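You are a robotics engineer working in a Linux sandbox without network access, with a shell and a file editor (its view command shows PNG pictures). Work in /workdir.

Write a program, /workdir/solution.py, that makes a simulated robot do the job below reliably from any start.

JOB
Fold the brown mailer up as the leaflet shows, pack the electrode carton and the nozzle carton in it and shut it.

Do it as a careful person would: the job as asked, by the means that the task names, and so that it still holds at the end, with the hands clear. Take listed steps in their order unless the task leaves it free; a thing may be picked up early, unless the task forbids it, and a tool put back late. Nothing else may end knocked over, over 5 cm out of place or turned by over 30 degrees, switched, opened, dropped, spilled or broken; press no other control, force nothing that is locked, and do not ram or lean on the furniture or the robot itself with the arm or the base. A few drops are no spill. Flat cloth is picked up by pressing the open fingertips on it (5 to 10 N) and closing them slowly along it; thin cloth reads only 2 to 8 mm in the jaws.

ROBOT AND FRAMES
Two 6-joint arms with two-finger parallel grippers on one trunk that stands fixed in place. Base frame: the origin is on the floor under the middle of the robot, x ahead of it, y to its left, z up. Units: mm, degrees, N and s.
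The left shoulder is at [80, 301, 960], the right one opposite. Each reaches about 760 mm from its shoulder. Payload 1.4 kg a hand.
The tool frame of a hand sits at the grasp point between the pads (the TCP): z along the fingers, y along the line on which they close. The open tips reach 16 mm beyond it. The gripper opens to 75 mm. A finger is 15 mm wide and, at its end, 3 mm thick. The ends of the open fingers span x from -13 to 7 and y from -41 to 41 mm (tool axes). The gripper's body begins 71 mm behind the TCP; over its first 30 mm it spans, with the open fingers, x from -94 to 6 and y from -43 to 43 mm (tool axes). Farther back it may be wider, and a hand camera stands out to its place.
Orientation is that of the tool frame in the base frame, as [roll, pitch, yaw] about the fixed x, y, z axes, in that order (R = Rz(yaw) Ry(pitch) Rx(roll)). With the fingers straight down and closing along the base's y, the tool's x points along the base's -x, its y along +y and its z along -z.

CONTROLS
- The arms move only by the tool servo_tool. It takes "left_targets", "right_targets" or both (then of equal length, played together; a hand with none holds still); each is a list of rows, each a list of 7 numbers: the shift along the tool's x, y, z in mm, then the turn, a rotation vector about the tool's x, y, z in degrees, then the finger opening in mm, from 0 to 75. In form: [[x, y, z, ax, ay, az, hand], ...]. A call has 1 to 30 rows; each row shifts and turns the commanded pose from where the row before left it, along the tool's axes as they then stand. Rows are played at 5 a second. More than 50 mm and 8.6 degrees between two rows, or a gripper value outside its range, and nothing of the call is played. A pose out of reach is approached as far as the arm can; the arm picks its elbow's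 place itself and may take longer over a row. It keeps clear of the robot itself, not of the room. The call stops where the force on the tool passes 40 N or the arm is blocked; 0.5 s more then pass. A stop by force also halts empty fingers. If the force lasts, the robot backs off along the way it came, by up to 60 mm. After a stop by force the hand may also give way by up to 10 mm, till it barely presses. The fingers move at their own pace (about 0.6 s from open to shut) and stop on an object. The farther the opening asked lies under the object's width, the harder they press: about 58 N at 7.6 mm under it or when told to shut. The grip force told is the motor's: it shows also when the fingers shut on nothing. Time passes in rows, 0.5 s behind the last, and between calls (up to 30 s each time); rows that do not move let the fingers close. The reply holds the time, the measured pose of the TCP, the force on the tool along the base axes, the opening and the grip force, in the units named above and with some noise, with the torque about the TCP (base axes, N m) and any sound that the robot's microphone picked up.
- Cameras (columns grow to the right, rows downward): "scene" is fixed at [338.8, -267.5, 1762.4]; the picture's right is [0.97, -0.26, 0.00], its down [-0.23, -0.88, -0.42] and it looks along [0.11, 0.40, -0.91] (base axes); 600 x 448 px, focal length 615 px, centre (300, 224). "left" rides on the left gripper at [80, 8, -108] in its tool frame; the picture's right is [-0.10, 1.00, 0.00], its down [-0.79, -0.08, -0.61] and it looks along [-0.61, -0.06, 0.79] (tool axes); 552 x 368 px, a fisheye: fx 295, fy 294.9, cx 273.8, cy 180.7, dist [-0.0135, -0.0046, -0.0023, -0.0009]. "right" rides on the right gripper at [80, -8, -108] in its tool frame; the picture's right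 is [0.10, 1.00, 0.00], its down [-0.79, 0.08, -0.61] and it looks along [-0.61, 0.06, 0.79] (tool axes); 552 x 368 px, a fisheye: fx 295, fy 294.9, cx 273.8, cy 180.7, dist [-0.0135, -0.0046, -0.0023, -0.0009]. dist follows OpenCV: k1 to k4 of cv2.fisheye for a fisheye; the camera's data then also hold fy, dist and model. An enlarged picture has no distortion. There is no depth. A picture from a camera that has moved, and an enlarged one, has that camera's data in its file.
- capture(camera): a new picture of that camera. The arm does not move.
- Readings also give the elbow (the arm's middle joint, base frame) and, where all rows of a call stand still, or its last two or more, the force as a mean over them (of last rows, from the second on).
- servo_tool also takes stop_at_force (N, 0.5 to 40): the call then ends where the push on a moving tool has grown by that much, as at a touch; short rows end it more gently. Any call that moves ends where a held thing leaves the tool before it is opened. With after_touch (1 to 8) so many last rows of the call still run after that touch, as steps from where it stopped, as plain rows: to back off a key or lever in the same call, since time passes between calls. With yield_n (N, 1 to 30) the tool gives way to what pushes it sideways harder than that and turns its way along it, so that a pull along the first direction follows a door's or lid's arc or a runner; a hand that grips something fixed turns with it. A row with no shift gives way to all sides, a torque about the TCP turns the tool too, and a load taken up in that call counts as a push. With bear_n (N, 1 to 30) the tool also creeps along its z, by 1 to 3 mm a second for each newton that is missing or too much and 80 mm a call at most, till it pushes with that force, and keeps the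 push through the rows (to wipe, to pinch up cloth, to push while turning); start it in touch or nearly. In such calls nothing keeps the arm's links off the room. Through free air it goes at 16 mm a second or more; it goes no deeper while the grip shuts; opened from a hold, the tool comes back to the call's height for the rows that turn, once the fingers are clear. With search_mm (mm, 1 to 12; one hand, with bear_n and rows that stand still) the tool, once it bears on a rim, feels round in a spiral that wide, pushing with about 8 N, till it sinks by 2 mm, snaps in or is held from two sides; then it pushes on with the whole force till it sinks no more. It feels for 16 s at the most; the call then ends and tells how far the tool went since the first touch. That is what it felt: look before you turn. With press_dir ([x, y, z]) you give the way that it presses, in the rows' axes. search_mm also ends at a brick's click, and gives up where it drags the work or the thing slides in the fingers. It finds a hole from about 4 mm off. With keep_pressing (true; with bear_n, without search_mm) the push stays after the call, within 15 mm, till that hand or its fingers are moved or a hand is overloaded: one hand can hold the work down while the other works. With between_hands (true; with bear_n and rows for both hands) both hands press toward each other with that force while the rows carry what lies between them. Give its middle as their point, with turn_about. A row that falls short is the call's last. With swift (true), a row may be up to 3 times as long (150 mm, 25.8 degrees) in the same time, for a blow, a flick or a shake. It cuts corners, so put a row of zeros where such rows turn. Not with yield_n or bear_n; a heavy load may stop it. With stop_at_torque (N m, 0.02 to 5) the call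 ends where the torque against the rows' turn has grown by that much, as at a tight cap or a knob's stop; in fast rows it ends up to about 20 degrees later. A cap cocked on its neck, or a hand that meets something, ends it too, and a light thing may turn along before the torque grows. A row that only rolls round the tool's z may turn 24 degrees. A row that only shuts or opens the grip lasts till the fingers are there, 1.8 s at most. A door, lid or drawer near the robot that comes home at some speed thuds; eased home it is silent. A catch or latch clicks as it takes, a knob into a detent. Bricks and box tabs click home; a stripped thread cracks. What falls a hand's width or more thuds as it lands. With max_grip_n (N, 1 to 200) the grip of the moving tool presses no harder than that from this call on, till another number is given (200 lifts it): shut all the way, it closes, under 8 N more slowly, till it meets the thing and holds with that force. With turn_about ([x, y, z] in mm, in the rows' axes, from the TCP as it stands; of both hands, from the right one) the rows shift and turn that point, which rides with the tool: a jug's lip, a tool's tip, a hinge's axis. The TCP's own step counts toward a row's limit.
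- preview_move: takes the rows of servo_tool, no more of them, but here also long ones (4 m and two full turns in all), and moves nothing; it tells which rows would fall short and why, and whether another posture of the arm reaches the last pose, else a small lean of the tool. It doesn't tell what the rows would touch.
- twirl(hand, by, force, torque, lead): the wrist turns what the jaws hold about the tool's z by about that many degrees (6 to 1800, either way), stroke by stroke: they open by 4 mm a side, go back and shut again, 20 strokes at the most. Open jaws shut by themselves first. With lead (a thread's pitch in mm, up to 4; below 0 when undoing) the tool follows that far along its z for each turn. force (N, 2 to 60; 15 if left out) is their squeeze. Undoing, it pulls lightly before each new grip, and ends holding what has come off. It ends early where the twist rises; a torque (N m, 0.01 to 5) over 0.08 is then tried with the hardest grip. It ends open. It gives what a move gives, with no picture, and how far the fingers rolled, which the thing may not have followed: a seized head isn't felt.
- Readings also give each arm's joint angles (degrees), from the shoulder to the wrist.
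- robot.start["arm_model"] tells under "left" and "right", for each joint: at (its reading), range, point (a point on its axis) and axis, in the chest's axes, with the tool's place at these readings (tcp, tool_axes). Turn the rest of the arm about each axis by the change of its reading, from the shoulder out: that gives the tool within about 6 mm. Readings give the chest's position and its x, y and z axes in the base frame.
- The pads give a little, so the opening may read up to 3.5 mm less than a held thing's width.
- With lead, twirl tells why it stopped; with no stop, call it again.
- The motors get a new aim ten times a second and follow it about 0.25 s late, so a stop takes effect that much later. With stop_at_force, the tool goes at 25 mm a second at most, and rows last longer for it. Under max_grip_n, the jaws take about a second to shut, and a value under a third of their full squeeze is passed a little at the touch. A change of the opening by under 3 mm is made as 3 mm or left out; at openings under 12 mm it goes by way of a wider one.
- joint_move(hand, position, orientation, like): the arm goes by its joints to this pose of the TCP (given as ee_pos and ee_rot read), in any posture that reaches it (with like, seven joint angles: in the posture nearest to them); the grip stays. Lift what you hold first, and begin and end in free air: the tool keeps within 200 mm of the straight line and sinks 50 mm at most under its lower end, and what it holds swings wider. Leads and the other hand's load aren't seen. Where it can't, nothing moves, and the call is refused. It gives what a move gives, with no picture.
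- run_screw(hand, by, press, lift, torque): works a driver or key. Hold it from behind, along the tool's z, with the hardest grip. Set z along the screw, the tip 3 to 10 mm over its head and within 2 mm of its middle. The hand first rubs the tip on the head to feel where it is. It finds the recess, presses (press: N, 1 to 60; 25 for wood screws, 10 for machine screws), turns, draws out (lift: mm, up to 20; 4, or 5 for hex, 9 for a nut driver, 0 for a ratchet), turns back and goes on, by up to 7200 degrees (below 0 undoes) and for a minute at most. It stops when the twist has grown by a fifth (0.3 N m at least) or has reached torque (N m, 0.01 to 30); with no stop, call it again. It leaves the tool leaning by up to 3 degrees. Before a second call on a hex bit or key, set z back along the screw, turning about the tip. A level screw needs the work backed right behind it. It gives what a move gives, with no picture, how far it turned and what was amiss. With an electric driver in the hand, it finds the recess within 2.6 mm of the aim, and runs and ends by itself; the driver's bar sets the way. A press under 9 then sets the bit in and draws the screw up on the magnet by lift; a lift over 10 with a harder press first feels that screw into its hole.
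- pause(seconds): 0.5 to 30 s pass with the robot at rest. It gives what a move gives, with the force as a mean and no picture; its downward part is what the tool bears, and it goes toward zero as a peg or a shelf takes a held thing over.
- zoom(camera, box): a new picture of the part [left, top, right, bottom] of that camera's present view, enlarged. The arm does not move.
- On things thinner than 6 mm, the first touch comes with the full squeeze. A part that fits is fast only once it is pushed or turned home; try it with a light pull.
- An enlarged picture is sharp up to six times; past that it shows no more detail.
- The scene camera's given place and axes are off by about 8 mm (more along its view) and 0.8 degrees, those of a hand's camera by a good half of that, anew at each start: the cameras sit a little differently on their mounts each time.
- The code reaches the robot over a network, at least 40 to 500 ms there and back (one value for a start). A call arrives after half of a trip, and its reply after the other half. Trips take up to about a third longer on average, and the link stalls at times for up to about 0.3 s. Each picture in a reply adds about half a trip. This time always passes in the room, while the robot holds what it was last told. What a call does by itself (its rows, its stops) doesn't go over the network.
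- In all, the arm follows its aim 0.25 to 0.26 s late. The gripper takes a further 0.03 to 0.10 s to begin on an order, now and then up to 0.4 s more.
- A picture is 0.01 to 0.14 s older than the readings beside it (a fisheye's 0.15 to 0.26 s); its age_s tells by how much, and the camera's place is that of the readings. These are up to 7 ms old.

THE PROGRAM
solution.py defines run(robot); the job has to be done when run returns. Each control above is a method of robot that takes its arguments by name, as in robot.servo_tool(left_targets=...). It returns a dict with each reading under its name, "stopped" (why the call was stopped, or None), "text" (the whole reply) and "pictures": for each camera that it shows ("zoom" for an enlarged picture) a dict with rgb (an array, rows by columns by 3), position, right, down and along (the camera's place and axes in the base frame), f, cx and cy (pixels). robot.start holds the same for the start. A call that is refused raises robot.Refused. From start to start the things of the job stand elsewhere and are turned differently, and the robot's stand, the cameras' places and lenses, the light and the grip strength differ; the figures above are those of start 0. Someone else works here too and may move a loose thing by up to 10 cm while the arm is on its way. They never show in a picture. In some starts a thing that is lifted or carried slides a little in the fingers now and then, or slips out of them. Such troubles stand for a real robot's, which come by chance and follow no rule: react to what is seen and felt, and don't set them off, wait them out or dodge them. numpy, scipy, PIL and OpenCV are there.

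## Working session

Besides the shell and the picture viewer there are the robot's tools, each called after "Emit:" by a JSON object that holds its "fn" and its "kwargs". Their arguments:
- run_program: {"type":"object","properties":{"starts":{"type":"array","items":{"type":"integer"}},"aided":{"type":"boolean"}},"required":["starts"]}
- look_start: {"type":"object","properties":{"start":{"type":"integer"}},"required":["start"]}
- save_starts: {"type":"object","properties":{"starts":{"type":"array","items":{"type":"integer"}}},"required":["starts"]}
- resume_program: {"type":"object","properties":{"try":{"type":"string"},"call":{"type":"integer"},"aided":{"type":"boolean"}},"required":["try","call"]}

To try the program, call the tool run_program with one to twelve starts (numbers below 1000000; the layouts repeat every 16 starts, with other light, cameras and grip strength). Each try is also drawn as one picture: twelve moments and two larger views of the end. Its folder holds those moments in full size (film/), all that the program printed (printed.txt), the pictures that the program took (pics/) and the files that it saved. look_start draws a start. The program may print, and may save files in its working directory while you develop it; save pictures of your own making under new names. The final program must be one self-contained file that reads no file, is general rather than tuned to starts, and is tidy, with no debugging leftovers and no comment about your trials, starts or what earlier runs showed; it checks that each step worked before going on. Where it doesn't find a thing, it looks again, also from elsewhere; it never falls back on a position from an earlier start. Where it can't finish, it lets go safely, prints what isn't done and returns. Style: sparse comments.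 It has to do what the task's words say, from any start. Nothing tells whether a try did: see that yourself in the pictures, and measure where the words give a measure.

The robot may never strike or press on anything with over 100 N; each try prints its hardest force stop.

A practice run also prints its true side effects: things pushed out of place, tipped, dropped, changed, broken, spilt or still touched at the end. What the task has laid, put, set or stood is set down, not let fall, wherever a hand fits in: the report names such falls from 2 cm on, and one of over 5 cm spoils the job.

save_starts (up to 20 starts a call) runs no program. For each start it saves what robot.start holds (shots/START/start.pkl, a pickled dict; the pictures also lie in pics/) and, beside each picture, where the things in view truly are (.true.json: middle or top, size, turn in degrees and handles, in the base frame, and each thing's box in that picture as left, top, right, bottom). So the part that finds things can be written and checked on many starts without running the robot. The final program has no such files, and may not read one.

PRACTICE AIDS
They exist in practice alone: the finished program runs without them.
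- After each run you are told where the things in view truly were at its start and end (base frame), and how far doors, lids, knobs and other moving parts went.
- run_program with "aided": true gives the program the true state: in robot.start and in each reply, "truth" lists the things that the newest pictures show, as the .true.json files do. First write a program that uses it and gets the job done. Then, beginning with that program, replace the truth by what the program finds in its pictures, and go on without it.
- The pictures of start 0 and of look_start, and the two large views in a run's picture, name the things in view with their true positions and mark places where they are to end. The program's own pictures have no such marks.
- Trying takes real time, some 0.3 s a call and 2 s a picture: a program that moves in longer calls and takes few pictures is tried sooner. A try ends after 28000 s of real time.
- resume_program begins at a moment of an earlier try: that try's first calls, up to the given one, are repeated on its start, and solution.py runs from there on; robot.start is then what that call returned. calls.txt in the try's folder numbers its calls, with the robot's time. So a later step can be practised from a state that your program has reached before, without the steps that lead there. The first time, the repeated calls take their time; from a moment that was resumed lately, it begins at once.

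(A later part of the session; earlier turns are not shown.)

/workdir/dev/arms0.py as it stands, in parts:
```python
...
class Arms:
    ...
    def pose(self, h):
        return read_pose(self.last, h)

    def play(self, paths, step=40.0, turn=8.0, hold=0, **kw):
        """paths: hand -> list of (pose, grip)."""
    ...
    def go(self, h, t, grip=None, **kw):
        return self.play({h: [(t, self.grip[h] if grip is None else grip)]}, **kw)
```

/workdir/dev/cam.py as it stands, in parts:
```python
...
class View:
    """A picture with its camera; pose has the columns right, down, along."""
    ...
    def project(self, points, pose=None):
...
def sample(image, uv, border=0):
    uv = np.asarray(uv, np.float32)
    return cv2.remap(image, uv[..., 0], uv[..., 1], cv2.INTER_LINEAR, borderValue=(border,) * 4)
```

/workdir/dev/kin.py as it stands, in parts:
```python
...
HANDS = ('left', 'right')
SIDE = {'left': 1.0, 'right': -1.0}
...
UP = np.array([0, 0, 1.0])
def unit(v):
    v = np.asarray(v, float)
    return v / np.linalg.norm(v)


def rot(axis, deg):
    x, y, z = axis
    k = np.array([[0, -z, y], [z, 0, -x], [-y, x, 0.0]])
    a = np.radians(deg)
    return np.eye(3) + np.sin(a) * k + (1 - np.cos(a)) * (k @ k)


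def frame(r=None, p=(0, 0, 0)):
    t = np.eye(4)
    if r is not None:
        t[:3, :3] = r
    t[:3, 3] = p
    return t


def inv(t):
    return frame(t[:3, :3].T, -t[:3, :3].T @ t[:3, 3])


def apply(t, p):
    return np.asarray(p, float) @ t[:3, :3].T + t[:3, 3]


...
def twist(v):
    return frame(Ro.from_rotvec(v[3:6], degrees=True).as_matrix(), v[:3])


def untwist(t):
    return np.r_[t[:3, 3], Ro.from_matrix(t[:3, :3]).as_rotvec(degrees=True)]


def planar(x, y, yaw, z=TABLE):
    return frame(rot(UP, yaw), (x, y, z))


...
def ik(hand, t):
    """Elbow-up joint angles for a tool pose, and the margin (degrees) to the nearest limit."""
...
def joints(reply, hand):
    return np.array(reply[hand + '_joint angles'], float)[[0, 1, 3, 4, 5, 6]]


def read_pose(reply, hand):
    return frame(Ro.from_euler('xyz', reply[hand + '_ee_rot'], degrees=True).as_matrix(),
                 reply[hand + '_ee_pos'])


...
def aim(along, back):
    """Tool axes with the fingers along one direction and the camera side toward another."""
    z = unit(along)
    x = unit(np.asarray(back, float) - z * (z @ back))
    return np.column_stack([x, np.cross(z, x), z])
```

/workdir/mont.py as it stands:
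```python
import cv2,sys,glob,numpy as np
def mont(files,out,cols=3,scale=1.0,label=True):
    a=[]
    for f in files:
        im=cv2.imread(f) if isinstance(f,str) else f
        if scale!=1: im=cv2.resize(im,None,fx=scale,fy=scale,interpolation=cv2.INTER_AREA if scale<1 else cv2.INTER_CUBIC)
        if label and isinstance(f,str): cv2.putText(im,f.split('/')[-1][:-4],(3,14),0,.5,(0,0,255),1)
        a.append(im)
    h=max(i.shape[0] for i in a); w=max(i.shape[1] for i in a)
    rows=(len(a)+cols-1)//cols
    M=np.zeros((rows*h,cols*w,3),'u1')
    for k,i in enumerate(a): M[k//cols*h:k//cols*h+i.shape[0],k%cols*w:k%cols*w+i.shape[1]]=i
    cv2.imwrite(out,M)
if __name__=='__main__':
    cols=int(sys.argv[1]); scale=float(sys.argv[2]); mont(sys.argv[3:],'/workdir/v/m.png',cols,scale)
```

Emit:
{"fn": "run_program", "kwargs": {"starts": [4], "aided": true}}

```text
start 4: the program ran to its end; ended at 120 s after 74 calls; force stops 0; side effects: none; picture: runs/005_start4/film.png
truly, at the start (base frame, mm): brown mailer middle [472.0, 30.0, 741.0], turned -98.0 degrees; electrode carton middle [575.0, 295.0, 748.0], turned -168.0 degrees; brown mailer inside top [476.0, 29.0, 743.0], turned -98.0 degrees; nozzle carton middle [528.0, -245.0, 748.0], turned -153.0 degrees; brown mailer right inner wall middle [446.0, -151.0, 741.0], turned to -0.0 degrees (shut 90.0, open 0.0)
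truly, at the end (base frame, mm): brown mailer middle [472.0, 30.0, 741.0], turned -98.0 degrees; electrode carton middle [575.0, 295.0, 748.0], turned -168.0 degrees; brown mailer inside top [476.0, 29.0, 743.0], turned -98.0 degrees; nozzle carton middle [528.0, -245.0, 748.0], turned -153.0 degrees; brown mailer right inner wall middle [446.0, -151.0, 741.0], turned to -0.0 degrees (shut 90.0, open 0.0)
truly, parts that move: brown mailer right inner wall turns from 90 (shut) to 0 (open) degrees: -0 at the start, -0 to -0 on the way, -0 at the end; brown mailer front wall turns from 90 (shut) to 0 (open) degrees: 0 at the start, 0 to 0 on the way, 0 at the end; brown mailer back wall turns from 90 (shut) to 0 (open) degrees: -0 at the start, -0 to -0 on the way, -0 at the end; brown mailer right outer wall turns from 90 (shut) to 0 (open) degrees: -0 at the start, -0 to -0 on the way, -0 at the end; brown mailer right front ear turns from 90 (shut) to 0 (open) degrees: -0 at the start, -0 to -0 on the way, -0 at the end; brown mailer left outer wall turns from 90 (shut) to 0 (open) degrees: -0 at the start, -0 to -0 on the way, -0 at the end; brown mailer left front ear turns from 90 (shut) to 0 (open) degrees: -0 at the start, -0 to -0 on the way, -0 at the end; brown mailer right back ear turns from 90 (shut) to 0 (open) degrees: 0 at the start, 0 to 0 on the way, 0 at the end
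[1.1, -1.2, -0.2]
left [ 0.6  1.6 -0.8  0.3  0.  -0.2] [-0.3  1.7  0.6] [-0.3 -0.4  0.4 -0.1 -0.5 -0. ] [0.1, 1.1, 0.4]
left [ 0.6  0.3 -0.3  0.1  0.1 -0. ] [-0.4  0.6 -0. ] [-0.  -0.  -0.1  0.1 -0.1 -0. ] [-3.1, 0.6, 0.7]
left [0.7 0.8 1.5 0.3 0.3 0.4] [ 0.   0.1 -1.8] [-0.2  0.2  0.1 -0.2 -0.5 -0.5] [-1.1, 0.7, -0.8]
left [ 0.4  0.7 -2.5  0.5 -0.2 -0.1] [-1.1  0.8  2.2] [-0.1 -0.6  0.3  0.2 -0.5 -0. ] [0.4, 0.2, 0.8]
left [ 0.4  1.7 -1.5  0.2  0.2  0.3] [0.2 2.2 0.8] [-0.3 -0.1 -0.1  0.5 -0.4 -0.6] [1.6, -0.4, -0.4]
left [ 0.  -0.5 -0.8  0.4 -0.1  0.4] [-0.5 -0.3  0.8] [-0.1 -0.2  0.3 -0.1 -0.4 -0.4] [-3.6, 1.1, 0.2]
right [-0.8 -0.4 -2.2 -0.1 -0.  -0. ] [-0.2 -0.   2.4] [-0.  -0.4 -0.1  0.5 -0.1 -0.1] [-1.0, -1.0, 0.8]
right [-1.2  0.  -0.3 -0.   0.  -0.2] [ 1.  -0.2  0.7] [-0.1  0.1 -0.5  0.3  0.  -0.4] [-2.2, -2.5, 0.2]
right [-0.4  0.4  1.3  0.4 -0.2 -0. ] [ 0.6  0.8 -1.1] [ 0.2  0.3 -0.5  0.2  0.4  0.2] [-3.1, -1.3, 0.1]
right [ 0.5  0.3  1.6 -0.1  0.1  0.3] [-0.2 -0.2 -1.7] [-0.   0.3 -0.  -0.1  0.1  0.2] [1.3, 0.8, 0.5]
right [-0.1  0.5  0.2 -0.   0.   0. ] [-0.4  0.2 -0.4] [ 0.1 -0.   0.   0.  -0.   0.1] [-2.7, -1.9, 0.1]
right [ 0.5 -1.8 -0.2  0.2  0.2  0.1] [ 0.4 -1.8 -0.5] [-0.1  0.2 -0.4  0.5  0.2 -0.1] [2.5, 0.4, -0.2]
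right [-1.7 -1.7 -0.8  0.  -0.  -0.3] [ 2.  -1.6  0.1] [-0.2  0.1 -0.4  0.4 -0.2 -0.6] [-3.7, -1.6, 1.6]
right [-2.4  0.9 -0.7 -0.4 -0.2  0.2] [0.3 1.6 2.1] [ 0.   0.1 -0.6  0.3 -0.5  0.2] [-2.8, -2.2, -0.1]
right [-1.3 -1.1 -1.5 -0.2 -0.  -0.2] [ 1.1 -0.5  2. ] [-0.2 -0.  -0.4  0.4 -0.2 -0.3] [0.8, 0.8, -0.1]
right [-0.8 -0.9  0.8  0.3  0.1  0.3] [ 1.4  0.4 -0.2] [ 0.   0.3 -0.4  0.2  0.2  0.3] [1.8, -0.3, -0.2]
right [-2.3  0.3 -0.2 -0.2  0.  -0.3] [1.9 0.2 1.4] [-0.1  0.4 -0.9  0.6 -0.2 -0.3] [-2.6, -2.7, 0.0]
right [-0.9 -0.1  0.6 -0.3 -0.1  0. ] [ 0.7  0.8 -0.3] [-0.   0.6 -1.2  0.7 -0.3 -0.1] [-4.1, -1.5, 0.2]
right [ 0.4  0.6 -0.3 -0.1  0.2  0.1] [-0.6 -0.4  0.1] [ 0.   0.1 -0.1  0.3  0.1  0.1] [0.9, 1.8, 0.3]
right [-0.4 -1.4 -1.4  0.1 -0.1 -0.2] [-0.1 -1.6  1.3] [-0.1 -0.3  0.1  0.1  0.1 -0.3] [0.0, -0.2, 1.3]
right [ 0.   0.4 -0.3 -0.3  0.2  0.4] [-0.4 -0.1  0.1] [-0.   0.1 -0.4  0.6 -0.1  0.3] [2.2, 0.8, -1.7]
right [-1.   0.9 -1.4 -0.2 -0.2 -0.2] [0.6 0.8 1.6] [ 0.  -0.2 -0.2  0.1 -0.  -0.2] [-0.6, -0.3, 0.2]
right [ 1.2  0.3  1.3  0.2  0.  -0.1] [-0.7  1.3 -1. ] [ 0.2  0.2 -0.  -0.   0.2  0.1] [4.4, 2.4, -0.2]
right [-0.1  0.9  0.6 -0.1  0.1  0.1] [ 0.7  0.7 -0.5] [-0.1  0.2 -0.4  0.1 -0.2  0.1] [-2.4, -1.1, 0.5]
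```

```bash
cd /workdir; cat runs/005*/printed.txt | head -20; python3 mont.py 4 0.6 $(ls runs/005*/pics/0[0-9][0-9]_left.png | head -13 | tail -12)
```

```text
left [ 0.8 -0.7 -0.1  0.   0.2 -0.5] [-0.9  0.  -0.6] [-0.  -0.  -0.   0.2  0.1  0.5] [-2.6, 2.9, 0.7]
left [-0.5 -1.  -1.2  0.3 -0.1  0. ] [-0.3 -1.2  1.1] [ 0.1 -0.1  0.1 -0.  -0.3  0. ] [-2.8, 1.9, 0.1]
left [-0.5 -0.8 -0.1  0.1  0.1 -0.3] [-0.8 -0.4 -0.2] [ 0.1 -0.   0.  -0.   0.2  0.4] [2.5, -0.6, -1.6]
left [ 0.1 -0.1 -2.   0.3 -0.5  0.2] [-1.   0.1  1.8] [-0.  -0.6  0.5  0.1 -0.6 -0.3] [-2.2, 1.9, 0.6]
left [ 0.3 -0.4 -1.2 -0.2 -0.1 -0.3] [-0.4  0.7  1. ] [-0.1 -0.3  0.3 -0.1  0.1  0.2] [1.8, -1.6, -0.6]
left [ 0.6 -0.  -0.6  0.1 -0.2 -0.1] [-0.3  0.8  0.2] [-0.2 -0.1 -0.   0.2 -0.3 -0.1] [-0.6, -0.2, -0.5]
left [-0.2 -2.  -0.4 -0.1 -0.2  0.2] [-1.9 -0.8  0.1] [ 0.2 -0.4  0.7 -0.5  0.1  0.1] [-1.7, 1.8, -0.1]
left [-0.5  1.  -2.  -0.3 -0.1  0.4] [0.9 1.7 1.3] [-0.2 -0.2 -0.1  0.1  0.1 -0.4] [0.0, 0.9, -0.1]
left [ 1.2  0.1  0.3  0.4  0.  -0.1] [-1.1 -0.  -0.6] [-0.1 -0.   0.4 -0.4 -0.5 -0. ] [1.2, 1.1, -0.6]
left [-1.1 -0.3 -0.9  0.3 -0.2 -0.5] [-1.1 -0.6  0.8] [-0.  -0.3 -0.1  0.5 -0.4  0.5] [-1.7, 1.4, 1.5]
left [ 0.2 -0.2 -1.4  0.3 -0.1  0.2] [-0.8  0.6  1.1] [-0.2 -0.3  0.4 -0.2 -0.3 -0.2] [-3.1, 1.6, 0.4]
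left [ 0.5  0.8  0.8  0.5 -0.1  0.3] [ 0.2  0.7 -0.9] [-0.3 -0.1  0.5 -0.8 -0.5 -0.5] [1.1, -1.2, -0.2]
left [ 0.6  1.6 -0.8  0.3  0.  -0.2] [-0.3  1.7  0.6] [-0.3 -0.4  0.4 -0.1 -0.5 -0. ] [0.1, 1.1, 0.4]
left [ 0.6  0.3 -0.3  0.1  0.1 -0. ] [-0.4  0.6 -0. ] [-0.  -0.  -0.1  0.1 -0.1 -0. ] [-3.1, 0.6, 0.7]
left [0.7 0.8 1.5 0.3 0.3 0.4] [ 0.   0.1 -1.8] [-0.2  0.2  0.1 -0.2 -0.5 -0.5] [-1.1, 0.7, -0.8]
left [ 0.4  0.7 -2.5  0.5 -0.2 -0.1] [-1.1  0.8  2.2] [-0.1 -0.6  0.3  0.2 -0.5 -0. ] [0.4, 0.2, 0.8]
left [ 0.4  1.7 -1.5  0.2  0.2  0.3] [0.2 2.2 0.8] [-0.3 -0.1 -0.1  0.5 -0.4 -0.6] [1.6, -0.4, -0.4]
left [ 0.  -0.5 -0.8  0.4 -0.1  0.4] [-0.5 -0.3  0.8] [-0.1 -0.2  0.3 -0.1 -0.4 -0.4] [-3.6, 1.1, 0.2]
right [-0.8 -0.4 -2.2 -0.1 -0.  -0. ] [-0.2 -0.   2.4] [-0.  -0.4 -0.1  0.5 -0.1 -0.1] [-1.0, -1.0, 0.8]
right [-1.2  0.  -0.3 -0.   0.  -0.2] [ 1.  -0.2  0.7] [-0.1  0.1 -0.5  0.3  0.  -0.4] [-2.2, -2.5, 0.2]
```

View /workdir/v/m.png

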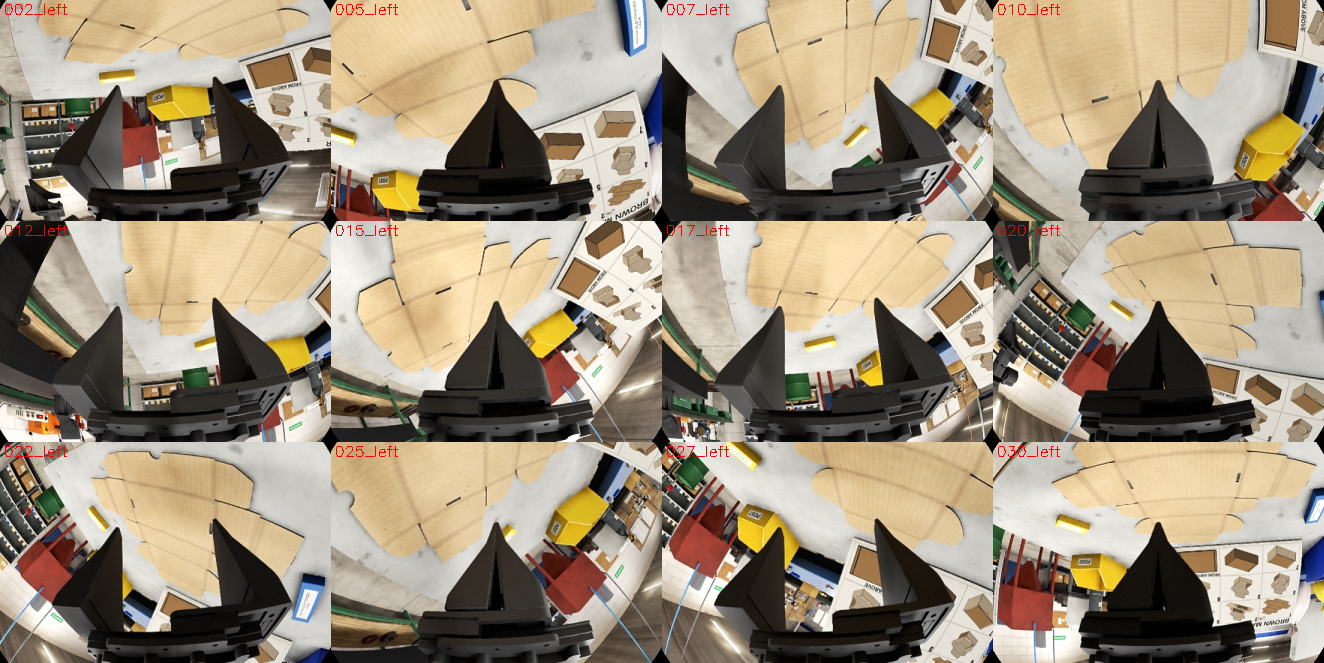

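```bash
cd /workdir/dev; cat > blank.py <<'E'
import numpy as np, cv2
from kin import *
from cam import *

HALF = [(0, -100.5), (5.5, -102), (9.5, -106), (11, -111), (85.5, -111), (85.5, -109.3), (108, -107.4),
        (132.7, -93), (132.7, -59), (129, -55.2), (129, -53.3), (148.3, -53.3), (148.3, -49.3), (211.7, -46),
        (211.7, -10), (214.7, -8), (214.7, 8), (211.7, 10), (211.7, 46), (148.3, 49.3), (148.3, 53.3),
        (129, 53.3), (129, 55.2), (132.7, 59), (132.7, 93), (108, 107.4), (85.5, 109.3), (85.5, 111), (78, 111),
        (78, 113.5), (86, 115), (95, 119), (104, 125.5), (113, 135.5), (121, 146), (127.7, 156.5), (127.7, 187),
        (78, 204.5), (78, 212), (73, 212), (73, 241), (71.4, 249), (66.8, 256), (60, 260.6), (52, 262.2), (0, 262.2)]
OUTLINE = np.array(HALF + [(-x, y) for x, y in HALF[-2:0:-1]], float)


def edge_points(poly, spacing, margin=2.0):
    """Points along a counter-clockwise polygon and their outward normals."""
    ps, ns = [], []
    for a, b in zip(poly, np.roll(poly, -1, 0)):
        length = np.linalg.norm(b - a)
        if length < 2 * margin + 2:
            continue
        d = (b - a) / length
        k = max(1, int(round((length - 2 * margin) / spacing)))
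        for s in margin + (np.arange(k) + 0.5) * (length - 2 * margin) / k:
            ps.append(a + s * d)
            ns.append((d[1], -d[0]))
    return np.array(ps), np.array(ns)


def warmth(rgb, blur=0.7):
    """Log red/blue ratio, the green's place between them, and the brightness."""
    g = np.log(cv2.GaussianBlur(rgb.astype(np.float32), (0, 0), blur) + 8)
    return np.dstack([g[..., 0] - g[..., 2], g[..., 0] - g[..., 1], g.mean(2)])
E
cat > t_cal.py <<'E'
import pickle,sys
sys.path.insert(0,'/workdir')
from blank import *
from mont import mont
from scipy.optimize import least_squares
np.set_printoptions(precision=1,suppress=True,linewidth=150)
EP,EN=edge_points(OUTLINE,4.0)
def fit(v,M,T0):
    W=warmth(v.rgb)
    T=T0.copy()
    for reach in (40,28,20,12,8,5,4):
        N=np.c_[EN,np.zeros(len(EN))]@M[:3,:3].T
        P=apply(M,np.c_[EP,np.full(len(EP),3.0)])
        facing=((T[:3,3]-P)*N).sum(1)>0
        uv=v.project(P,T); tg=v.project(P+np.cross(UP,N),T)-uv; tg/=np.linalg.norm(tg,axis=1)[:,None]
        n=np.c_[tg[:,1],-tg[:,0]]; n*=np.sign(((v.project(P+N,T)-uv)*n).sum(1))[:,None]
        s=np.arange(-reach-6,reach+6.01,0.5)
        pts=uv[:,None]+s[None,:,None]*n[:,None]
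        pr=sample(W,pts,np.nan)
        w=pr[...,0]; L=pr[...,2]
        g=w[:,:-24]*0
        ins=(w[:,4:-20]+w[:,7:-17])/2; out=(w[:,17:-7]+w[:,20:-4])/2
        sc=ins-out
        ok=(ins>0.25)&(L[:,20:-4]>4.5)&(L[:,4:-20]>4.5)
        sc=np.where(ok&np.isfinite(sc),sc,0)*np.exp(-0.5*(s[12:-12]/reach)**2)
        k=sc.argmax(1); good=sc.max(1)>0.15
        off=np.zeros(len(P))
        for i in np.where(good)[0]:
            c=k[i]+12; seg=np.s_[c-7:c+8]
            l=L[i,seg]; d=-np.gradient(w[i,seg]); dl=-np.gradient(l)
            e=dl if dl[2:-2].max()>0.06 else d
            j=np.argmax(e[1:-1])+1; den=e[j-1]-2*e[j]+e[j+1]
            off[i]=s[c-7+j]+(0.25*(e[j-1]-e[j+1])/den if den<0 else 0)
        good&=np.isfinite(off)
        tgt=uv+off[:,None]*n
        def res(x):
            return np.r_[((v.project(P[good],T@twist(x))-tgt[good])*n[good]).sum(1), untwist(inv(T0)@T@twist(x))*[.02,.02,.02,.05,.05,.05]]
        r=least_squares(res,np.zeros(6),loss='cauchy',f_scale=max(.7,reach/6))
        T=T@twist(r.x)
    return T,good.sum(),np.median(abs(r.fun[:-6])),tgt[good]
if __name__=='__main__':
    start,data=pickle.load(open(sys.argv[1],'rb'))
    m=[t for t in start['truth'] if t['name']=='brown mailer'][0]
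    M=planar(m['centre'][0],m['centre'][1],m['yaw']); ims=[]
    for d in data:
        v=View(d['pic']); T,n,e,tg=fit(v,M,v.given); d['true']=T; d['n']=n; d['e']=e; d['given']=v.given
        E=T@inv(v.given); tcp=read_pose(d['r'],d['h'])[:3,3]
        print(d['h'],n,round(e,2),'dTCP',apply(E,tcp)-tcp,'rot',untwist(E)[3:],joints(d['r'],d['h']))
        im=v.rgb[:,:,::-1].copy()
        for u in v.project(apply(M,np.c_[EP,np.full(len(EP),3.0)]),T): cv2.circle(im,tuple(np.round(u).astype(int)),1,(0,0,255),-1)
        for u in v.project(apply(M,np.c_[EP,np.full(len(EP),3.0)])): cv2.circle(im,tuple(np.round(u).astype(int)),1,(255,0,0),-1)
        ims.append(im); del d['pic']
    mont(ims[:6]+ims[18:24],'/workdir/v/m.png',4,0.7)
    pickle.dump(data,open(sys.argv[1]+'.fit','wb'))
E
python3 t_cal.py ../runs/005_start4/cal.pkl
```

```text
left 207 0.18 dTCP [-2.1 -2.4  5.9] rot [-1.7  1.1 -0.4] [ 34.4  26.7 115.8 -10.2  82.7 -13.1]
left 143 0.15 dTCP [ 4.  -2.4 -0.7] rot [-2.4  0.3  1.4] [ 25.6  55.7  58.9  48.6 100.4   2. ]
left 220 0.19 dTCP [-8.1 -5.7 -0.1] rot [-1.8  0.8  0.8] [ 26.6  14.4 122.4  11.6  86.7 -73.7]
left 125 0.25 dTCP [-3.4 -4.6 -7.6] rot [-1.9  1.6  0.9] [ 44.9  57.1  56.3  47.1 109.3 -54.6]
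left 225 0.22 dTCP [-5.2 -4.9  2.9] rot [-1.4  1.2  1.4] [ 29.1  25.4 103.   35.2  71.9 -58.3]
left 240 0.23 dTCP [-7.1 -3.9  3.8] rot [-1.8  0.6  0.5] [ 15.9  22.6 124.5  -8.8  74.7 -67.7]
left 195 0.23 dTCP [-3.5 -6.6  1.8] rot [-1.9  1.2  0.8] [ 33.2  26.   98.1  31.7  83.8 -36.3]
left 258 0.28 dTCP [ 3.  -2.8  7.2] rot [-2.   0.4  1.5] [  9.2  28.9  97.   45.4  52.7 -19.9]
left 275 0.22 dTCP [ 4.4 -0.2  5.6] rot [-2.2  0.3  1.2] [ 10.8  25.5 109.7  29.7  55.7   6.4]
left 155 0.14 dTCP [-6.7 -4.  -0.4] rot [-1.3  1.2  0.2] [ 42.   27.4 116.1  -9.4  91.7 -57.6]
left 115 0.26 dTCP [3.6 0.6 6.1] rot [-1.9  0.8  0.2] [24.3 45.8 77.9 17.4 71.2 24.7]
left 254 0.2 dTCP [ 1.6 -3.5  2.6] rot [-2.1  0.9  0.4] [ 41.9  20.  110.1  17.6 102.1  23.7]
left 239 0.13 dTCP [ 1.6 -3.4  1.9] rot [-2.2  0.8  0.3] [ 42.1  25.8 115.1   4.8 111.4   9.2]
left 211 0.14 dTCP [ 3.4 -1.4  5. ] rot [-2.1  0.3  1.6] [ 10.8  50.   69.2  48.5  65.8 -14.3]
left 159 0.23 dTCP [5.1 0.7 3.5] rot [-2.2  0.8  0.5] [30.  40.4 79.2 29.7 83.9 31.3]
left 162 0.19 dTCP [-2.5 -4.5 -3.6] rot [-1.9  1.4  0.5] [ 51.4  39.2  97.2  15.4 114.4 -25.4]
left 220 0.17 dTCP [ 1.  -2.6  4.7] rot [-1.8  0.8  0.7] [ 30.6  25.8 112.8  10.5  77.   -0.5]
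left 185 0.21 dTCP [ 3.7 -1.8  3. ] rot [-2.2  0.7  0.8] [25.7 47.9 65.2 39.5 86.2  5.3]
right 239 0.25 dTCP [-0.9 -1.8  0.5] rot [-2.7 -0.5  2.6] [ 36.7  24.9 114.2  15.6  99.  -12. ]
right 206 0.15 dTCP [-1.6 -1.  -1.8] rot [-2.2 -0.2  3. ] [37.1 56.2 62.7 45.5 99.4 48. ]
right 176 0.22 dTCP [-0.8 -1.  -1.8] rot [-1.7 -0.5  2.9] [23.9 66.4 41.1 59.8 75.3 35.3]
right 202 0.18 dTCP [ 1.2 -2.6  0.3] rot [-2.  -1.1  3. ] [ 32.3  40.9  87.1  44.2  81.6 -63.8]
right 169 0.22 dTCP [-0.9 -0.3 -0.7] rot [-2.9 -1.   2.6] [ 40.3  45.2  78.2  29.   97.  -56.5]
right 220 0.22 dTCP [-0.6 -1.4 -2. ] rot [-2.3 -0.7  2.5] [18.2 43.5 74.3 32.3 73.3 -2.2]
right 182 0.12 dTCP [-0.2 -2.  -2.3] rot [-2.1 -1.7  2.1] [ 19.6  43.6 101.    3.   55.   15.5]
right 145 0.14 dTCP [-0.6 -1.9 -3.1] rot [-2.5 -1.7  2.6] [41.  43.8 72.  31.9 71.7 -9.5]
right 173 0.16 dTCP [-0.9 -2.2 -0.9] rot [-2.5 -0.4  2.8] [29.2 51.3 73.8 32.5 90.1 -4.9]
right 256 0.18 dTCP [-0.9 -2.1 -0.7] rot [-2.5 -1.5  2.4] [ 25.6  17.9 121.7   6.   69.1 -23.1]
right 158 0.24 dTCP [-0.8 -2.  -3.2] rot [-2.6 -1.3  2.2] [30.7 48.8 73.5 18.7 73.9 25.3]
right 246 0.2 dTCP [ 0.1 -0.9 -0.8] rot [-1.8 -0.6  3. ] [ 18.3  60.7  43.7  64.7  73.2 -30.5]
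right 217 0.24 dTCP [ 1.1 -2.3  2.3] rot [-2.  -0.2  3. ] [ 39.8  26.8 101.8  41.4 100.2 -54.6]
right 171 0.17 dTCP [-1.3  0.4  0.3] rot [-1.8 -0.1  3.2] [24.  46.4 79.2 45.2 88.5 36.2]
right 253 0.2 dTCP [ 1.3 -4.   1.1] rot [-2.6 -1.2  2.6] [ 34.9  23.5 119.3  16.3  86.6 -60.6]
right 240 0.22 dTCP [-1.2 -0.3 -0.1] rot [-2.  -0.3  3.2] [28.  38.9 93.4 33.9 92.2 22.7]
right 279 0.25 dTCP [-2.4 -0.1 -1. ] rot [-1.8 -1.1  3. ] [ 26.2  24.5 107.   28.7  73.8  52.3]
right 166 0.22 dTCP [-1.2  0.2 -0.3] rot [-2.2  0.6  2.7] [ 33.6  53.8  65.9  46.1 109.7  52.4]
```

View /workdir/v/m.png

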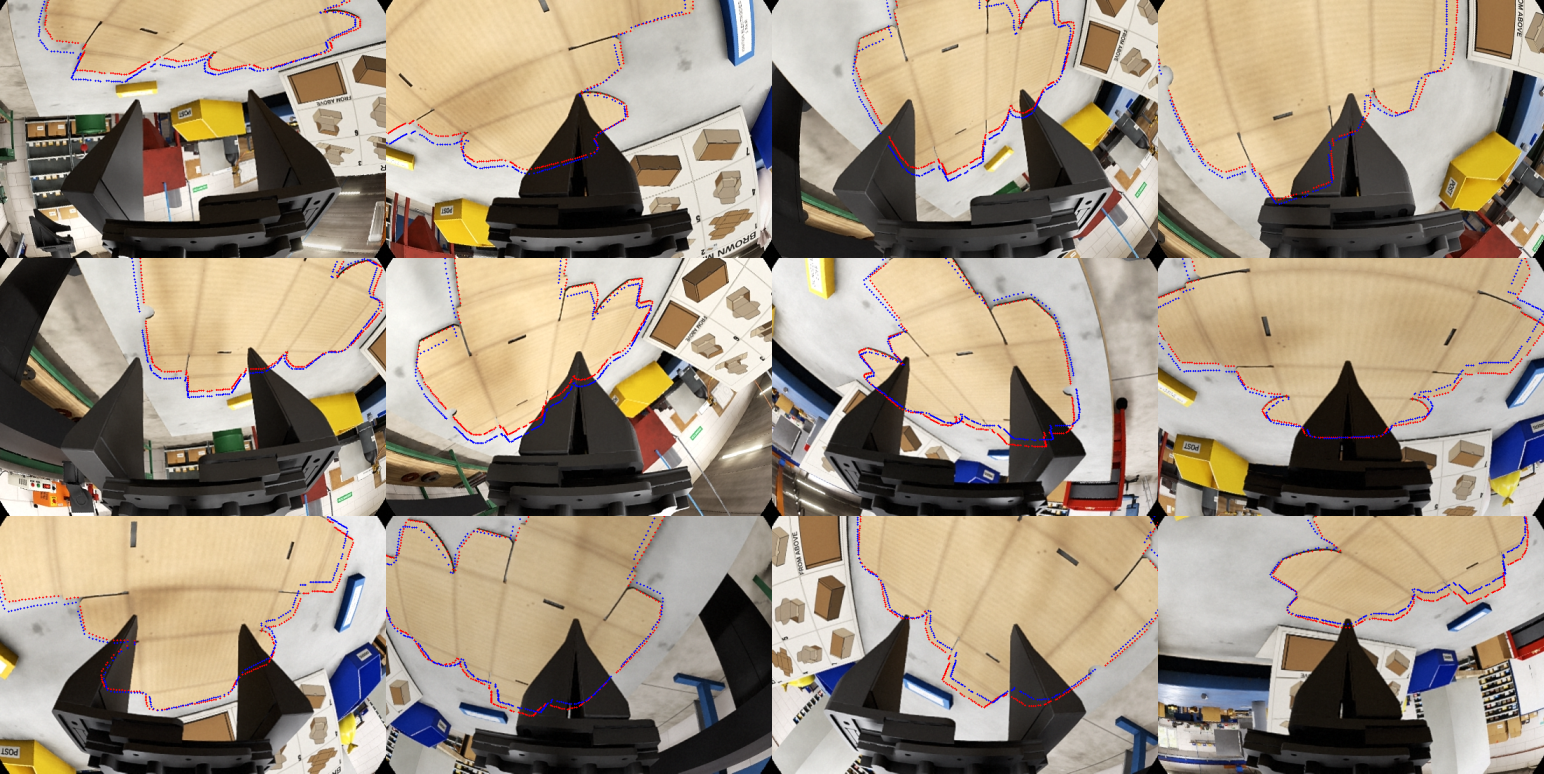

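```bash
cd /workdir/dev; cat > t_cal2.py <<'E'
import pickle,sys
from blank import *
from scipy.optimize import least_squares
np.set_printoptions(precision=2,suppress=True,linewidth=150)
data=pickle.load(open(sys.argv[1]+'.fit','rb'))
def grav(h,q):
    T,ps,ax=fk(h,q,True)
    coms=[((ps[1]+ps[2])/2,1.2,1),((ps[2]+ps[3])/2,1.0,2),((ps[3]+ps[4])/2,.45,3),(ps[5],.4,4),(apply(T,(-44,0,-90)),.7,5)]
    return np.array([sum(ax[j]@np.cross((c-ps[j])/1000,[0,0,-9.8*m]) for c,m,k in coms if k>=j) for j in range(6)])
for h in HANDS:
    D=[d for d in data if d['h']==h]
    qs=[ik(h,read_pose(d['r'],h))[0] for d in D]
    C=[inv(read_pose(d['r'],h))@d['given'] for d in D]
    print('mount sd',np.std([untwist(c) for c in C],0), np.mean([untwist(c) for c in C],0))
    G=[grav(h,q) for q in qs]
    dirs=[np.sign(qs[i]-qs[i-1]) if i else np.zeros(6) for i in range(len(D))]
    for name,use in [('off+mount',[0,1]),('+base',[0,1,2]),('+grav',[0,1,3]),('+base+grav',[0,1,2,3]),('+base+gain',[0,1,2,4]),('+base+dir',[0,1,2,5]),('+base+grav+dir',[0,1,2,3,5]),('all',[0,1,2,3,4,5])]:
        def res(x):
            P=np.zeros((6,6)); P[use]=x.reshape(-1,6); out=[]
            for d,q,c,g,s in zip(D,qs,C,G,dirs):
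                B=frame(None,(400,0,740))
                T=B@twist(P[2])@inv(B)@fk(h,q+P[0]+P[3]*g*.1+P[4]*(q-np.mean(qs,0))/50+P[5]*s)@c@twist(P[1])
                tip=inv(c)
                out.append(untwist(inv(T@tip)@d['true']@tip)*[1,1,1,3,3,3])
            return np.r_[np.ravel(out),x*.05]
        r=least_squares(res,np.zeros(6*len(use)))
        e=r.fun[:6*len(D)].reshape(-1,6)/[1,1,1,3,3,3]
        print(h,name,'rms',e.std(0)); 
        if name in('off+mount','+base','+base+grav','all'): print(r.x.reshape(-1,6))
E
python3 t_cal2.py ../runs/005_start4/cal.pkl
```

```text
mount sd [0.35 0.26 0.19 0.04 0.04 0.03] [  79.47    8.2  -108.02  -28.44  -31.36   91.74]
left off+mount rms [0.78 0.89 0.85 0.17 0.24 0.15]
[[-0.78 -0.2   1.11 -1.15 -1.88  0.28]
 [-3.18  7.08  2.5  -0.09  0.34 -0.64]]
left +base rms [0.32 0.55 0.37 0.13 0.14 0.13]
[[-0.89  0.14  0.67 -1.42 -2.24  0.72]
 [-1.69  5.84  4.4  -0.05  0.02 -0.63]
 [-3.57  3.29  0.87  0.66 -0.14  0.02]]
left +grav rms [0.63 0.77 0.72 0.12 0.23 0.16]
left +base+grav rms [0.3  0.54 0.36 0.12 0.13 0.11]
[[-0.96  0.22  0.79 -1.34 -2.27  0.47]
 [-2.2   5.55  4.94 -0.04  0.17 -0.86]
 [-2.03  1.89  4.03  0.42 -0.61 -0.06]
 [ 0.    0.21 -0.11  0.96  8.63  0.  ]]
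left +base+gain rms [0.31 0.54 0.31 0.12 0.13 0.08]
left +base+dir rms [0.27 0.58 0.36 0.12 0.15 0.11]
left +base+grav+dir rms [0.23 0.54 0.35 0.12 0.12 0.08]
left all rms [0.28 0.52 0.32 0.12 0.12 0.06]
[[-0.99  0.2   0.98 -1.46 -2.2   0.59]
 [-1.99  5.    5.31 -0.03  0.08 -0.8 ]
 [-0.96  0.95  4.88  0.34 -0.72 -0.11]
 [-0.    0.05  0.09  2.45  6.06 -0.  ]
 [ 0.25  0.29  0.04  0.1  -0.14 -0.04]
 [ 0.01 -0.01  0.02  0.02  0.02 -0.05]]
mount sd [0.17 0.24 0.17 0.03 0.05 0.03] [  79.67   -7.9  -107.46  -30.56  -27.7    81.07]
right off+mount rms [0.96 0.61 0.5  0.14 0.22 0.14]
[[ 0.34  0.57 -0.46  0.28  1.26 -0.42]
 [-3.37  1.9  -2.52  0.46  1.69 -2.11]]
right +base rms [0.71 0.6  0.29 0.11 0.18 0.11]
[[ 0.03  0.66  0.12 -0.14  0.76 -0.94]
 [-2.1   1.57 -2.82  0.36  1.2  -1.53]
 [ 1.42  1.23  2.17 -0.42 -0.41  0.38]]
right +grav rms [0.98 0.56 0.51 0.15 0.18 0.15]
right +base+grav rms [0.69 0.59 0.3  0.11 0.15 0.1 ]
[[-0.01 -0.1   0.42  0.03  0.73 -1.03]
 [-2.01  1.2  -2.2   0.35  1.17 -1.42]
 [ 2.5   2.19  1.72 -0.35 -0.59  0.42]
 [-0.    0.45 -0.19  1.45  6.14  0.  ]]
right +base+gain rms [0.63 0.6  0.34 0.12 0.16 0.1 ]
right +base+dir rms [0.66 0.59 0.28 0.1  0.18 0.11]
right +base+grav+dir rms [0.64 0.58 0.29 0.11 0.14 0.1 ]
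right all rms [0.49 0.53 0.34 0.11 0.14 0.09]
[[-0.02  0.03  0.51 -0.28  0.71 -1.52]
 [-1.06  0.57 -1.64  0.35  0.83 -1.03]
 [ 2.89  2.57  4.01 -0.27 -0.76  0.47]
 [ 0.    0.51 -0.33  6.1   3.8   0.  ]
 [ 0.59  0.22  0.17  0.4  -0.11  0.01]
 [-0.08 -0.04  0.01 -0.02  0.01 -0.01]]
```

```bash
cd /workdir; cat > solution.py <<'E'
import sys; sys.path.insert(0,'/workdir/dev')
import pickle
from arms0 import *
np.set_printoptions(precision=1,suppress=True,linewidth=150)
def run(robot):
    A=Arms(robot)
    m=[t for t in robot.start['truth'] if t['name']=='brown mailer'][0]
    M=planar(m['centre'][0],m['centre'][1],m['yaw'])
    rng=np.random.default_rng(2)
    data=[]; shape=[]
    sc=View(robot.start['pictures']['scene'])
    park={h:frame(np.diag([-1,1,-1.]),(260,480*SIDE[h],980)) for h in HANDS}
    A.play({h:[(park[h],75)] for h in HANDS})
    for h in HANDS:
        s=SIDE[h]; n=0
        while n<10:
            p=apply(M,[rng.uniform(-150,30)*s,rng.uniform(-70,120),rng.uniform(50,130)])
            R=rot([0,1,0],rng.uniform(-35,5))@rot([1,0,0],-s*rng.uniform(-10,40))@rot(UP,-s*rng.uniform(-50,130))@np.diag([-1,1,-1.])
            T=frame(R,p); q,mg=ik(h,T)
            if mg<5: continue
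            n+=1
            r=A.go(h,T,75 if n%2 else 0,hold=1)
            pic=robot.capture(camera=h)['pictures'][h]
            data.append(dict(h=h,T=T,r={k:v for k,v in r.items() if k!='pictures'},pic=pic))
        if h=='right':
            p=np.array([450,-130,900.]); view=unit(p-sc.pose[:3,3]); z=unit(np.array([1,0,0])-view*view[0])
            for back,g in ((-view,75),(-view,0),(np.cross(view,z),0)):
                r=A.go(h,frame(aim(z,back),p),g,hold=2)
                u,v=sc.project(p-50*z)
                shape.append((r,robot.zoom(camera='scene',box=[int(u-80),int(v-60),int(u+80),int(v+60)])['pictures']['zoom']))
        A.go(h,park[h],75)
    pickle.dump((robot.start,data),open('cal.pkl','wb'))
    pickle.dump(shape,open('shape.pkl','wb'))
E
```

```text
(no output)
```

Emit:
{"fn": "run_program", "kwargs": {"starts": [14], "aided": true}}

```text
start 14: the program ran to its end; ended at 83 s after 49 calls; force stops 0; side effects: none; picture: runs/006_start14/film.png
truly, at the start (base frame, mm): brown mailer middle [374.0, 60.0, 741.0], turned -86.0 degrees; electrode carton middle [340.0, 415.0, 748.0], turned 61.0 degrees; brown mailer inside top [378.0, 61.0, 743.0], turned -86.0 degrees; nozzle carton middle [440.0, -198.0, 748.0], turned 62.0 degrees; brown mailer left wall top middle [362.0, 211.0, 741.0], turned to -0.0 degrees (shut 90.0, open 0.0); brown mailer left outer wall middle [365.0, 178.0, 741.0], turned to -0.0 degrees (shut 90.0, open 0.0); brown mailer right front ear middle [303.0, -53.0, 741.0], turned to -0.0 degrees (shut 90.0, open 0.0); brown mailer left inner wall middle [360.0, 243.0, 741.0], turned to -0.0 degrees (shut 90.0, open 0.0); brown mailer left front ear middle [286.0, 161.0, 741.0], turned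 to -0.0 degrees (shut 90.0, open 0.0); brown mailer left back ear middle [445.0, 174.0, 741.0], turned to 0.0 degrees (shut 90.0, open 0.0); brown mailer front wall middle [293.0, 54.0, 741.0], turned to 0.0 degrees (shut 90.0, open 0.0); brown mailer right outer wall middle [383.0, -57.0, 741.0], turned to -0.0 degrees (shut 90.0, open 0.0); brown mailer right wall top middle [385.0, -90.0, 741.0], turned to -0.0 degrees (shut 90.0, open 0.0); brown mailer right inner wall middle [388.0, -122.0, 741.0], turned to -0.0 degrees (shut 90.0, open 0.0); brown mailer back wall middle [455.0, 67.0, 741.0], turned to -0.0 degrees (shut 90.0, open 0.0); brown mailer left lid wing middle [526.0, 171.0, 741.0], turned to 0.0 degrees (shut 90.0, open 0.0)
truly, at the end (base frame, mm): brown mailer middle [374.0, 60.0, 741.0], turned -86.0 degrees; electrode carton middle [340.0, 415.0, 748.0], turned 61.0 degrees; brown mailer inside top [378.0, 61.0, 743.0], turned -86.0 degrees; nozzle carton middle [440.0, -198.0, 748.0], turned 62.0 degrees; brown mailer right inner wall middle [388.0, -122.0, 741.0], turned to -0.0 degrees (shut 90.0, open 0.0); brown mailer right front ear middle [303.0, -53.0, 741.0], turned to -0.0 degrees (shut 90.0, open 0.0); brown mailer right wall top middle [385.0, -90.0, 741.0], turned to -0.0 degrees (shut 90.0, open 0.0); brown mailer left inner wall middle [360.0, 243.0, 741.0], turned to -0.0 degrees (shut 90.0, open 0.0); brown mailer right outer wall middle [383.0, -57.0, 741.0], turned to -0.0 degrees (shut 90.0, open 0.0); brown mailer left wall top middle [362.0, 211.0, 741.0], turned to -0.0 degrees (shut 90.0, open 0.0); brown mailer left outer wall middle [365.0, 178.0, 741.0], turned to -0.0 degrees (shut 90.0, open 0.0); brown mailer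 left front ear middle [286.0, 161.0, 741.0], turned to -0.0 degrees (shut 90.0, open 0.0); brown mailer right back ear middle [461.0, -41.0, 741.0], turned to 0.0 degrees (shut 90.0, open 0.0); brown mailer left back ear middle [445.0, 174.0, 741.0], turned to 0.0 degrees (shut 90.0, open 0.0); brown mailer front wall middle [293.0, 54.0, 741.0], turned to 0.0 degrees (shut 90.0, open 0.0)
truly, parts that move: brown mailer left wall top turns from 90 (shut) to 0 (open) degrees: -0 at the start, -0 to -0 on the way, -0 at the end; brown mailer left outer wall turns from 90 (shut) to 0 (open) degrees: -0 at the start, -0 to -0 on the way, -0 at the end; brown mailer right front ear turns from 90 (shut) to 0 (open) degrees: -0 at the start, -0 to -0 on the way, -0 at the end; brown mailer left inner wall turns from 90 (shut) to 0 (open) degrees: -0 at the start, -0 to -0 on the way, -0 at the end; brown mailer left front ear turns from 90 (shut) to 0 (open) degrees: -0 at the start, -0 to -0 on the way, -0 at the end; brown mailer left back ear turns from 90 (shut) to 0 (open) degrees: 0 at the start, 0 to 0 on the way, 0 at the end; brown mailer front wall turns from 90 (shut) to 0 (open) degrees: 0 at the start, 0 to 0 on the way, 0 at the end; brown mailer right outer wall turns from 90 (shut) to 0 (open) degrees: -0 at the start, -0 to -0 on the way, -0 at the end
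```

```bash
cd /workdir/dev; python3 t_cal.py ../runs/006*/cal.pkl | cut -c1-70; python3 t_cal2.py ../runs/006*/cal.pkl | grep -A3 -E "\+base rms"; tail -3 ../runs/006*/calls.txt | cut -c1-200; cd ..;  python3 mont.py 3 1 runs/006*/pics/*zoom.png
```

```text
left 228 0.23 dTCP [ 7.   5.6 -6.5] rot [ 0.2  2.5 -0.6] [ 30.3  -3.6 
left 229 0.25 dTCP [-2.1  5.1 -2.9] rot [-0.5  2.5  0. ] [ 12.8  11.9 
left 233 0.25 dTCP [ 5.7  2.9 -4.5] rot [-0.5  2.6 -0.1] [ 14.9  25.5 
left 214 0.2 dTCP [ 5.9  4.2 -5.3] rot [-0.1  2.6 -0.2] [ 24.1   6.2 1
left 155 0.28 dTCP [-2.4  6.8 -3.6] rot [-0.8  2.8 -0.1] [17.  43.5 78
left 199 0.2 dTCP [ 1.8  5.3 -3. ] rot [-0.7  2.6  0.2] [  9.4  42.6  
left 222 0.25 dTCP [ 6.   7.  -6.2] rot [-0.2  2.7 -0.1] [ 19.8  16.7 
left 178 0.22 dTCP [ 0.5 12.2 -7.9] rot [ 0.1  2.6 -0.7] [ 29.8  22.4 
left 210 0.18 dTCP [ 5.6  1.2 -4.5] rot [-0.7  2.4 -0.3] [ 16.4 -12.6 
left 177 0.28 dTCP [-1.1  6.5 -3.8] rot [-0.6  2.8  0. ] [13.9 46.5 72
right 157 0.28 dTCP [-8.1  3.5  5.9] rot [ 1.3 -1.4 -1.9] [ 57.   29.2
right 241 0.25 dTCP [-2.4 -1.8  7.1] rot [ 0.8 -1.  -2.2] [ 37.7  24.2
right 142 0.16 dTCP [-3.8 -4.2  4. ] rot [ 1.  -0.4 -1.4] [33.2 37.7 9
right 156 0.15 dTCP [-3.7 -4.4  5.5] rot [ 0.9 -0.3 -2. ] [ 43.4  35.1
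right 115 0.27 dTCP [-3.5  3.   5.5] rot [ 0.5 -1.5 -2.2] [30.2 37.1 9
right 214 0.22 dTCP [-7.7  1.2  4. ] rot [ 1.6 -0.7 -1.6] [ 53.8  42.6
right 246 0.17 dTCP [-6.8  2.2  5.3] rot [ 1.5 -0.8 -1.6] [ 51.4  23. 
right 211 0.24 dTCP [-2.7  3.5  1.8] rot [ 0.8 -1.8 -2. ] [43.  56.5 4
right 164 0.29 dTCP [-6.1 -0.5  4.8] rot [ 1.3 -0.7 -1.6] [ 44.4  44.8
right 141 0.16 dTCP [-5.2 -2.6  4.1] rot [ 1.1 -0.  -1.2] [ 41.6  38.2
left +base rms [0.49 0.8  0.37 0.17 0.14 0.14]
[[-1.51  0.43  0.81  1.58 -1.39 -1.27]
 [ 2.28 -1.92  0.34  0.03  0.87 -0.87]
 [ 7.13 -6.12  3.87 -0.15 -0.37 -1.25]]
--
right +base rms [0.56 0.44 0.67 0.2  0.11 0.14]
[[ 0.32  1.41 -0.62 -1.66  0.16  0.85]
 [ 0.07  3.88 -6.9   0.12 -0.34  0.78]
 [-4.63 -3.79  4.6   0.01 -0.64 -0.64]]
47 78.2 s servo_tool
48 78.4 s zoom
49 82.5 s servo_tool
```

View /workdir/v/m.png

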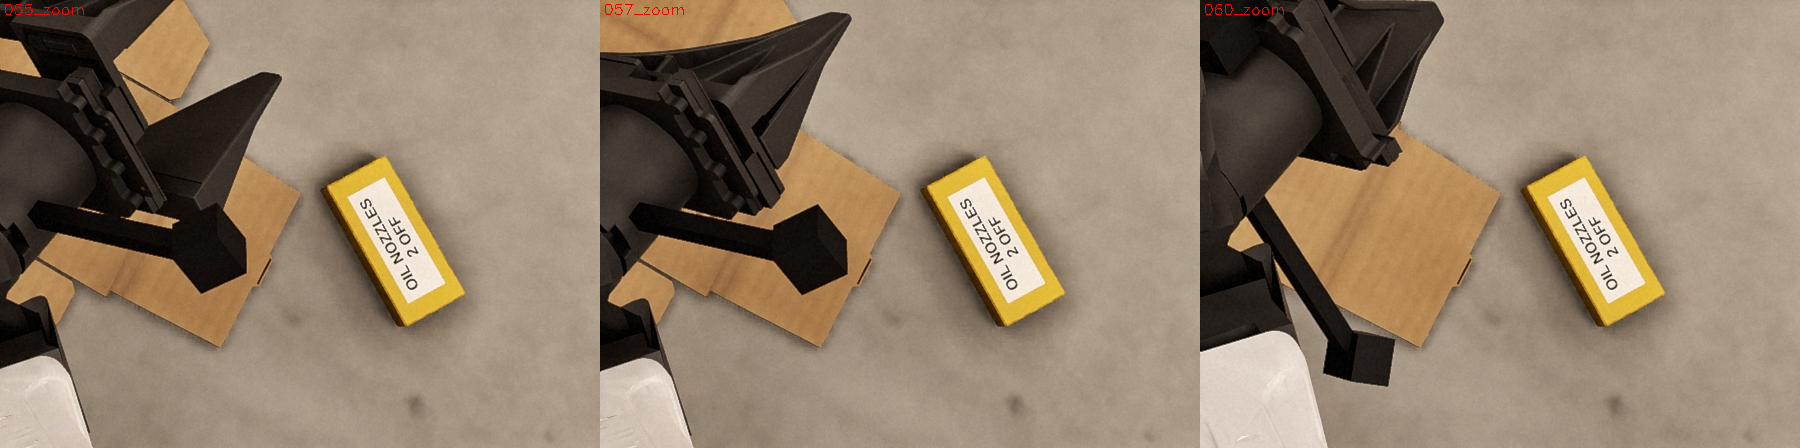

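```bash
cd /workdir/dev; cat > t_shape.py <<'E'
import pickle,sys,glob
sys.path.insert(0,'/workdir')
from blank import *
from mont import mont
np.set_printoptions(precision=1,suppress=True,linewidth=150)
sh=pickle.load(open(glob.glob('../runs/006*/shape.pkl')[0],'rb'))
for r,p in sh:
    T=read_pose(r,'right'); print(T[:3].round(2).tolist(),joints(r,'right'),r['stopped'],r['text'][-300:] if 0 else '',[k for k in r if 'short' in k or 'reach' in k]); v=View(p); print(v.project(T[:3,3]))
print(r['text'])
E
python3 t_shape.py | grep -v -E "^(left|chest)"
```

```text
[[0.17, -0.28, 0.94, 454.4], [-0.61, -0.78, -0.12, -58.5], [0.77, -0.56, -0.3, 884.5]] [  51.5   39.8  126.2  -44.4  144.7 -117.5] None  ['right hand out of reach, approached as far as the arm can']
[226.6  40.3]
[[0.17, -0.28, 0.95, 454.2], [-0.61, -0.78, -0.12, -59.0], [0.78, -0.55, -0.3, 884.0]] [  51.4   39.8  126.5  -44.8  144.7 -117.9] None  []
[227.1  41.4]
[[-0.28, -0.17, 0.95, 454.6], [-0.79, 0.61, -0.13, -59.3], [-0.55, -0.78, -0.3, 883.5]] [ 49.9  31.4 121.2 -32.2 143.6 -29.4] None  []
[227.9  41.2]
t: 78.2
right_ee_pos: [454.6, -59.3, 883.5]
right_ee_rot: [-111.1, 33.5, -109.7]
right_ft_force: [0.4, 0.5, -0.4]
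right_mean force: [1.65, 1.27, -1.15]
right_wrist_torque: [0.0, 0.01, 0.02]
right_grip_width: 0.0
right_grasp_force: 44.8
right_joint angles: [49.9, 31.4, 0.0, 121.2, -32.2, 143.6, -29.4]
right_elbow: [162.0, -178.8, 1185.1]
right joints allow a turn about the tool's z of: [150.0, -90.0]
```

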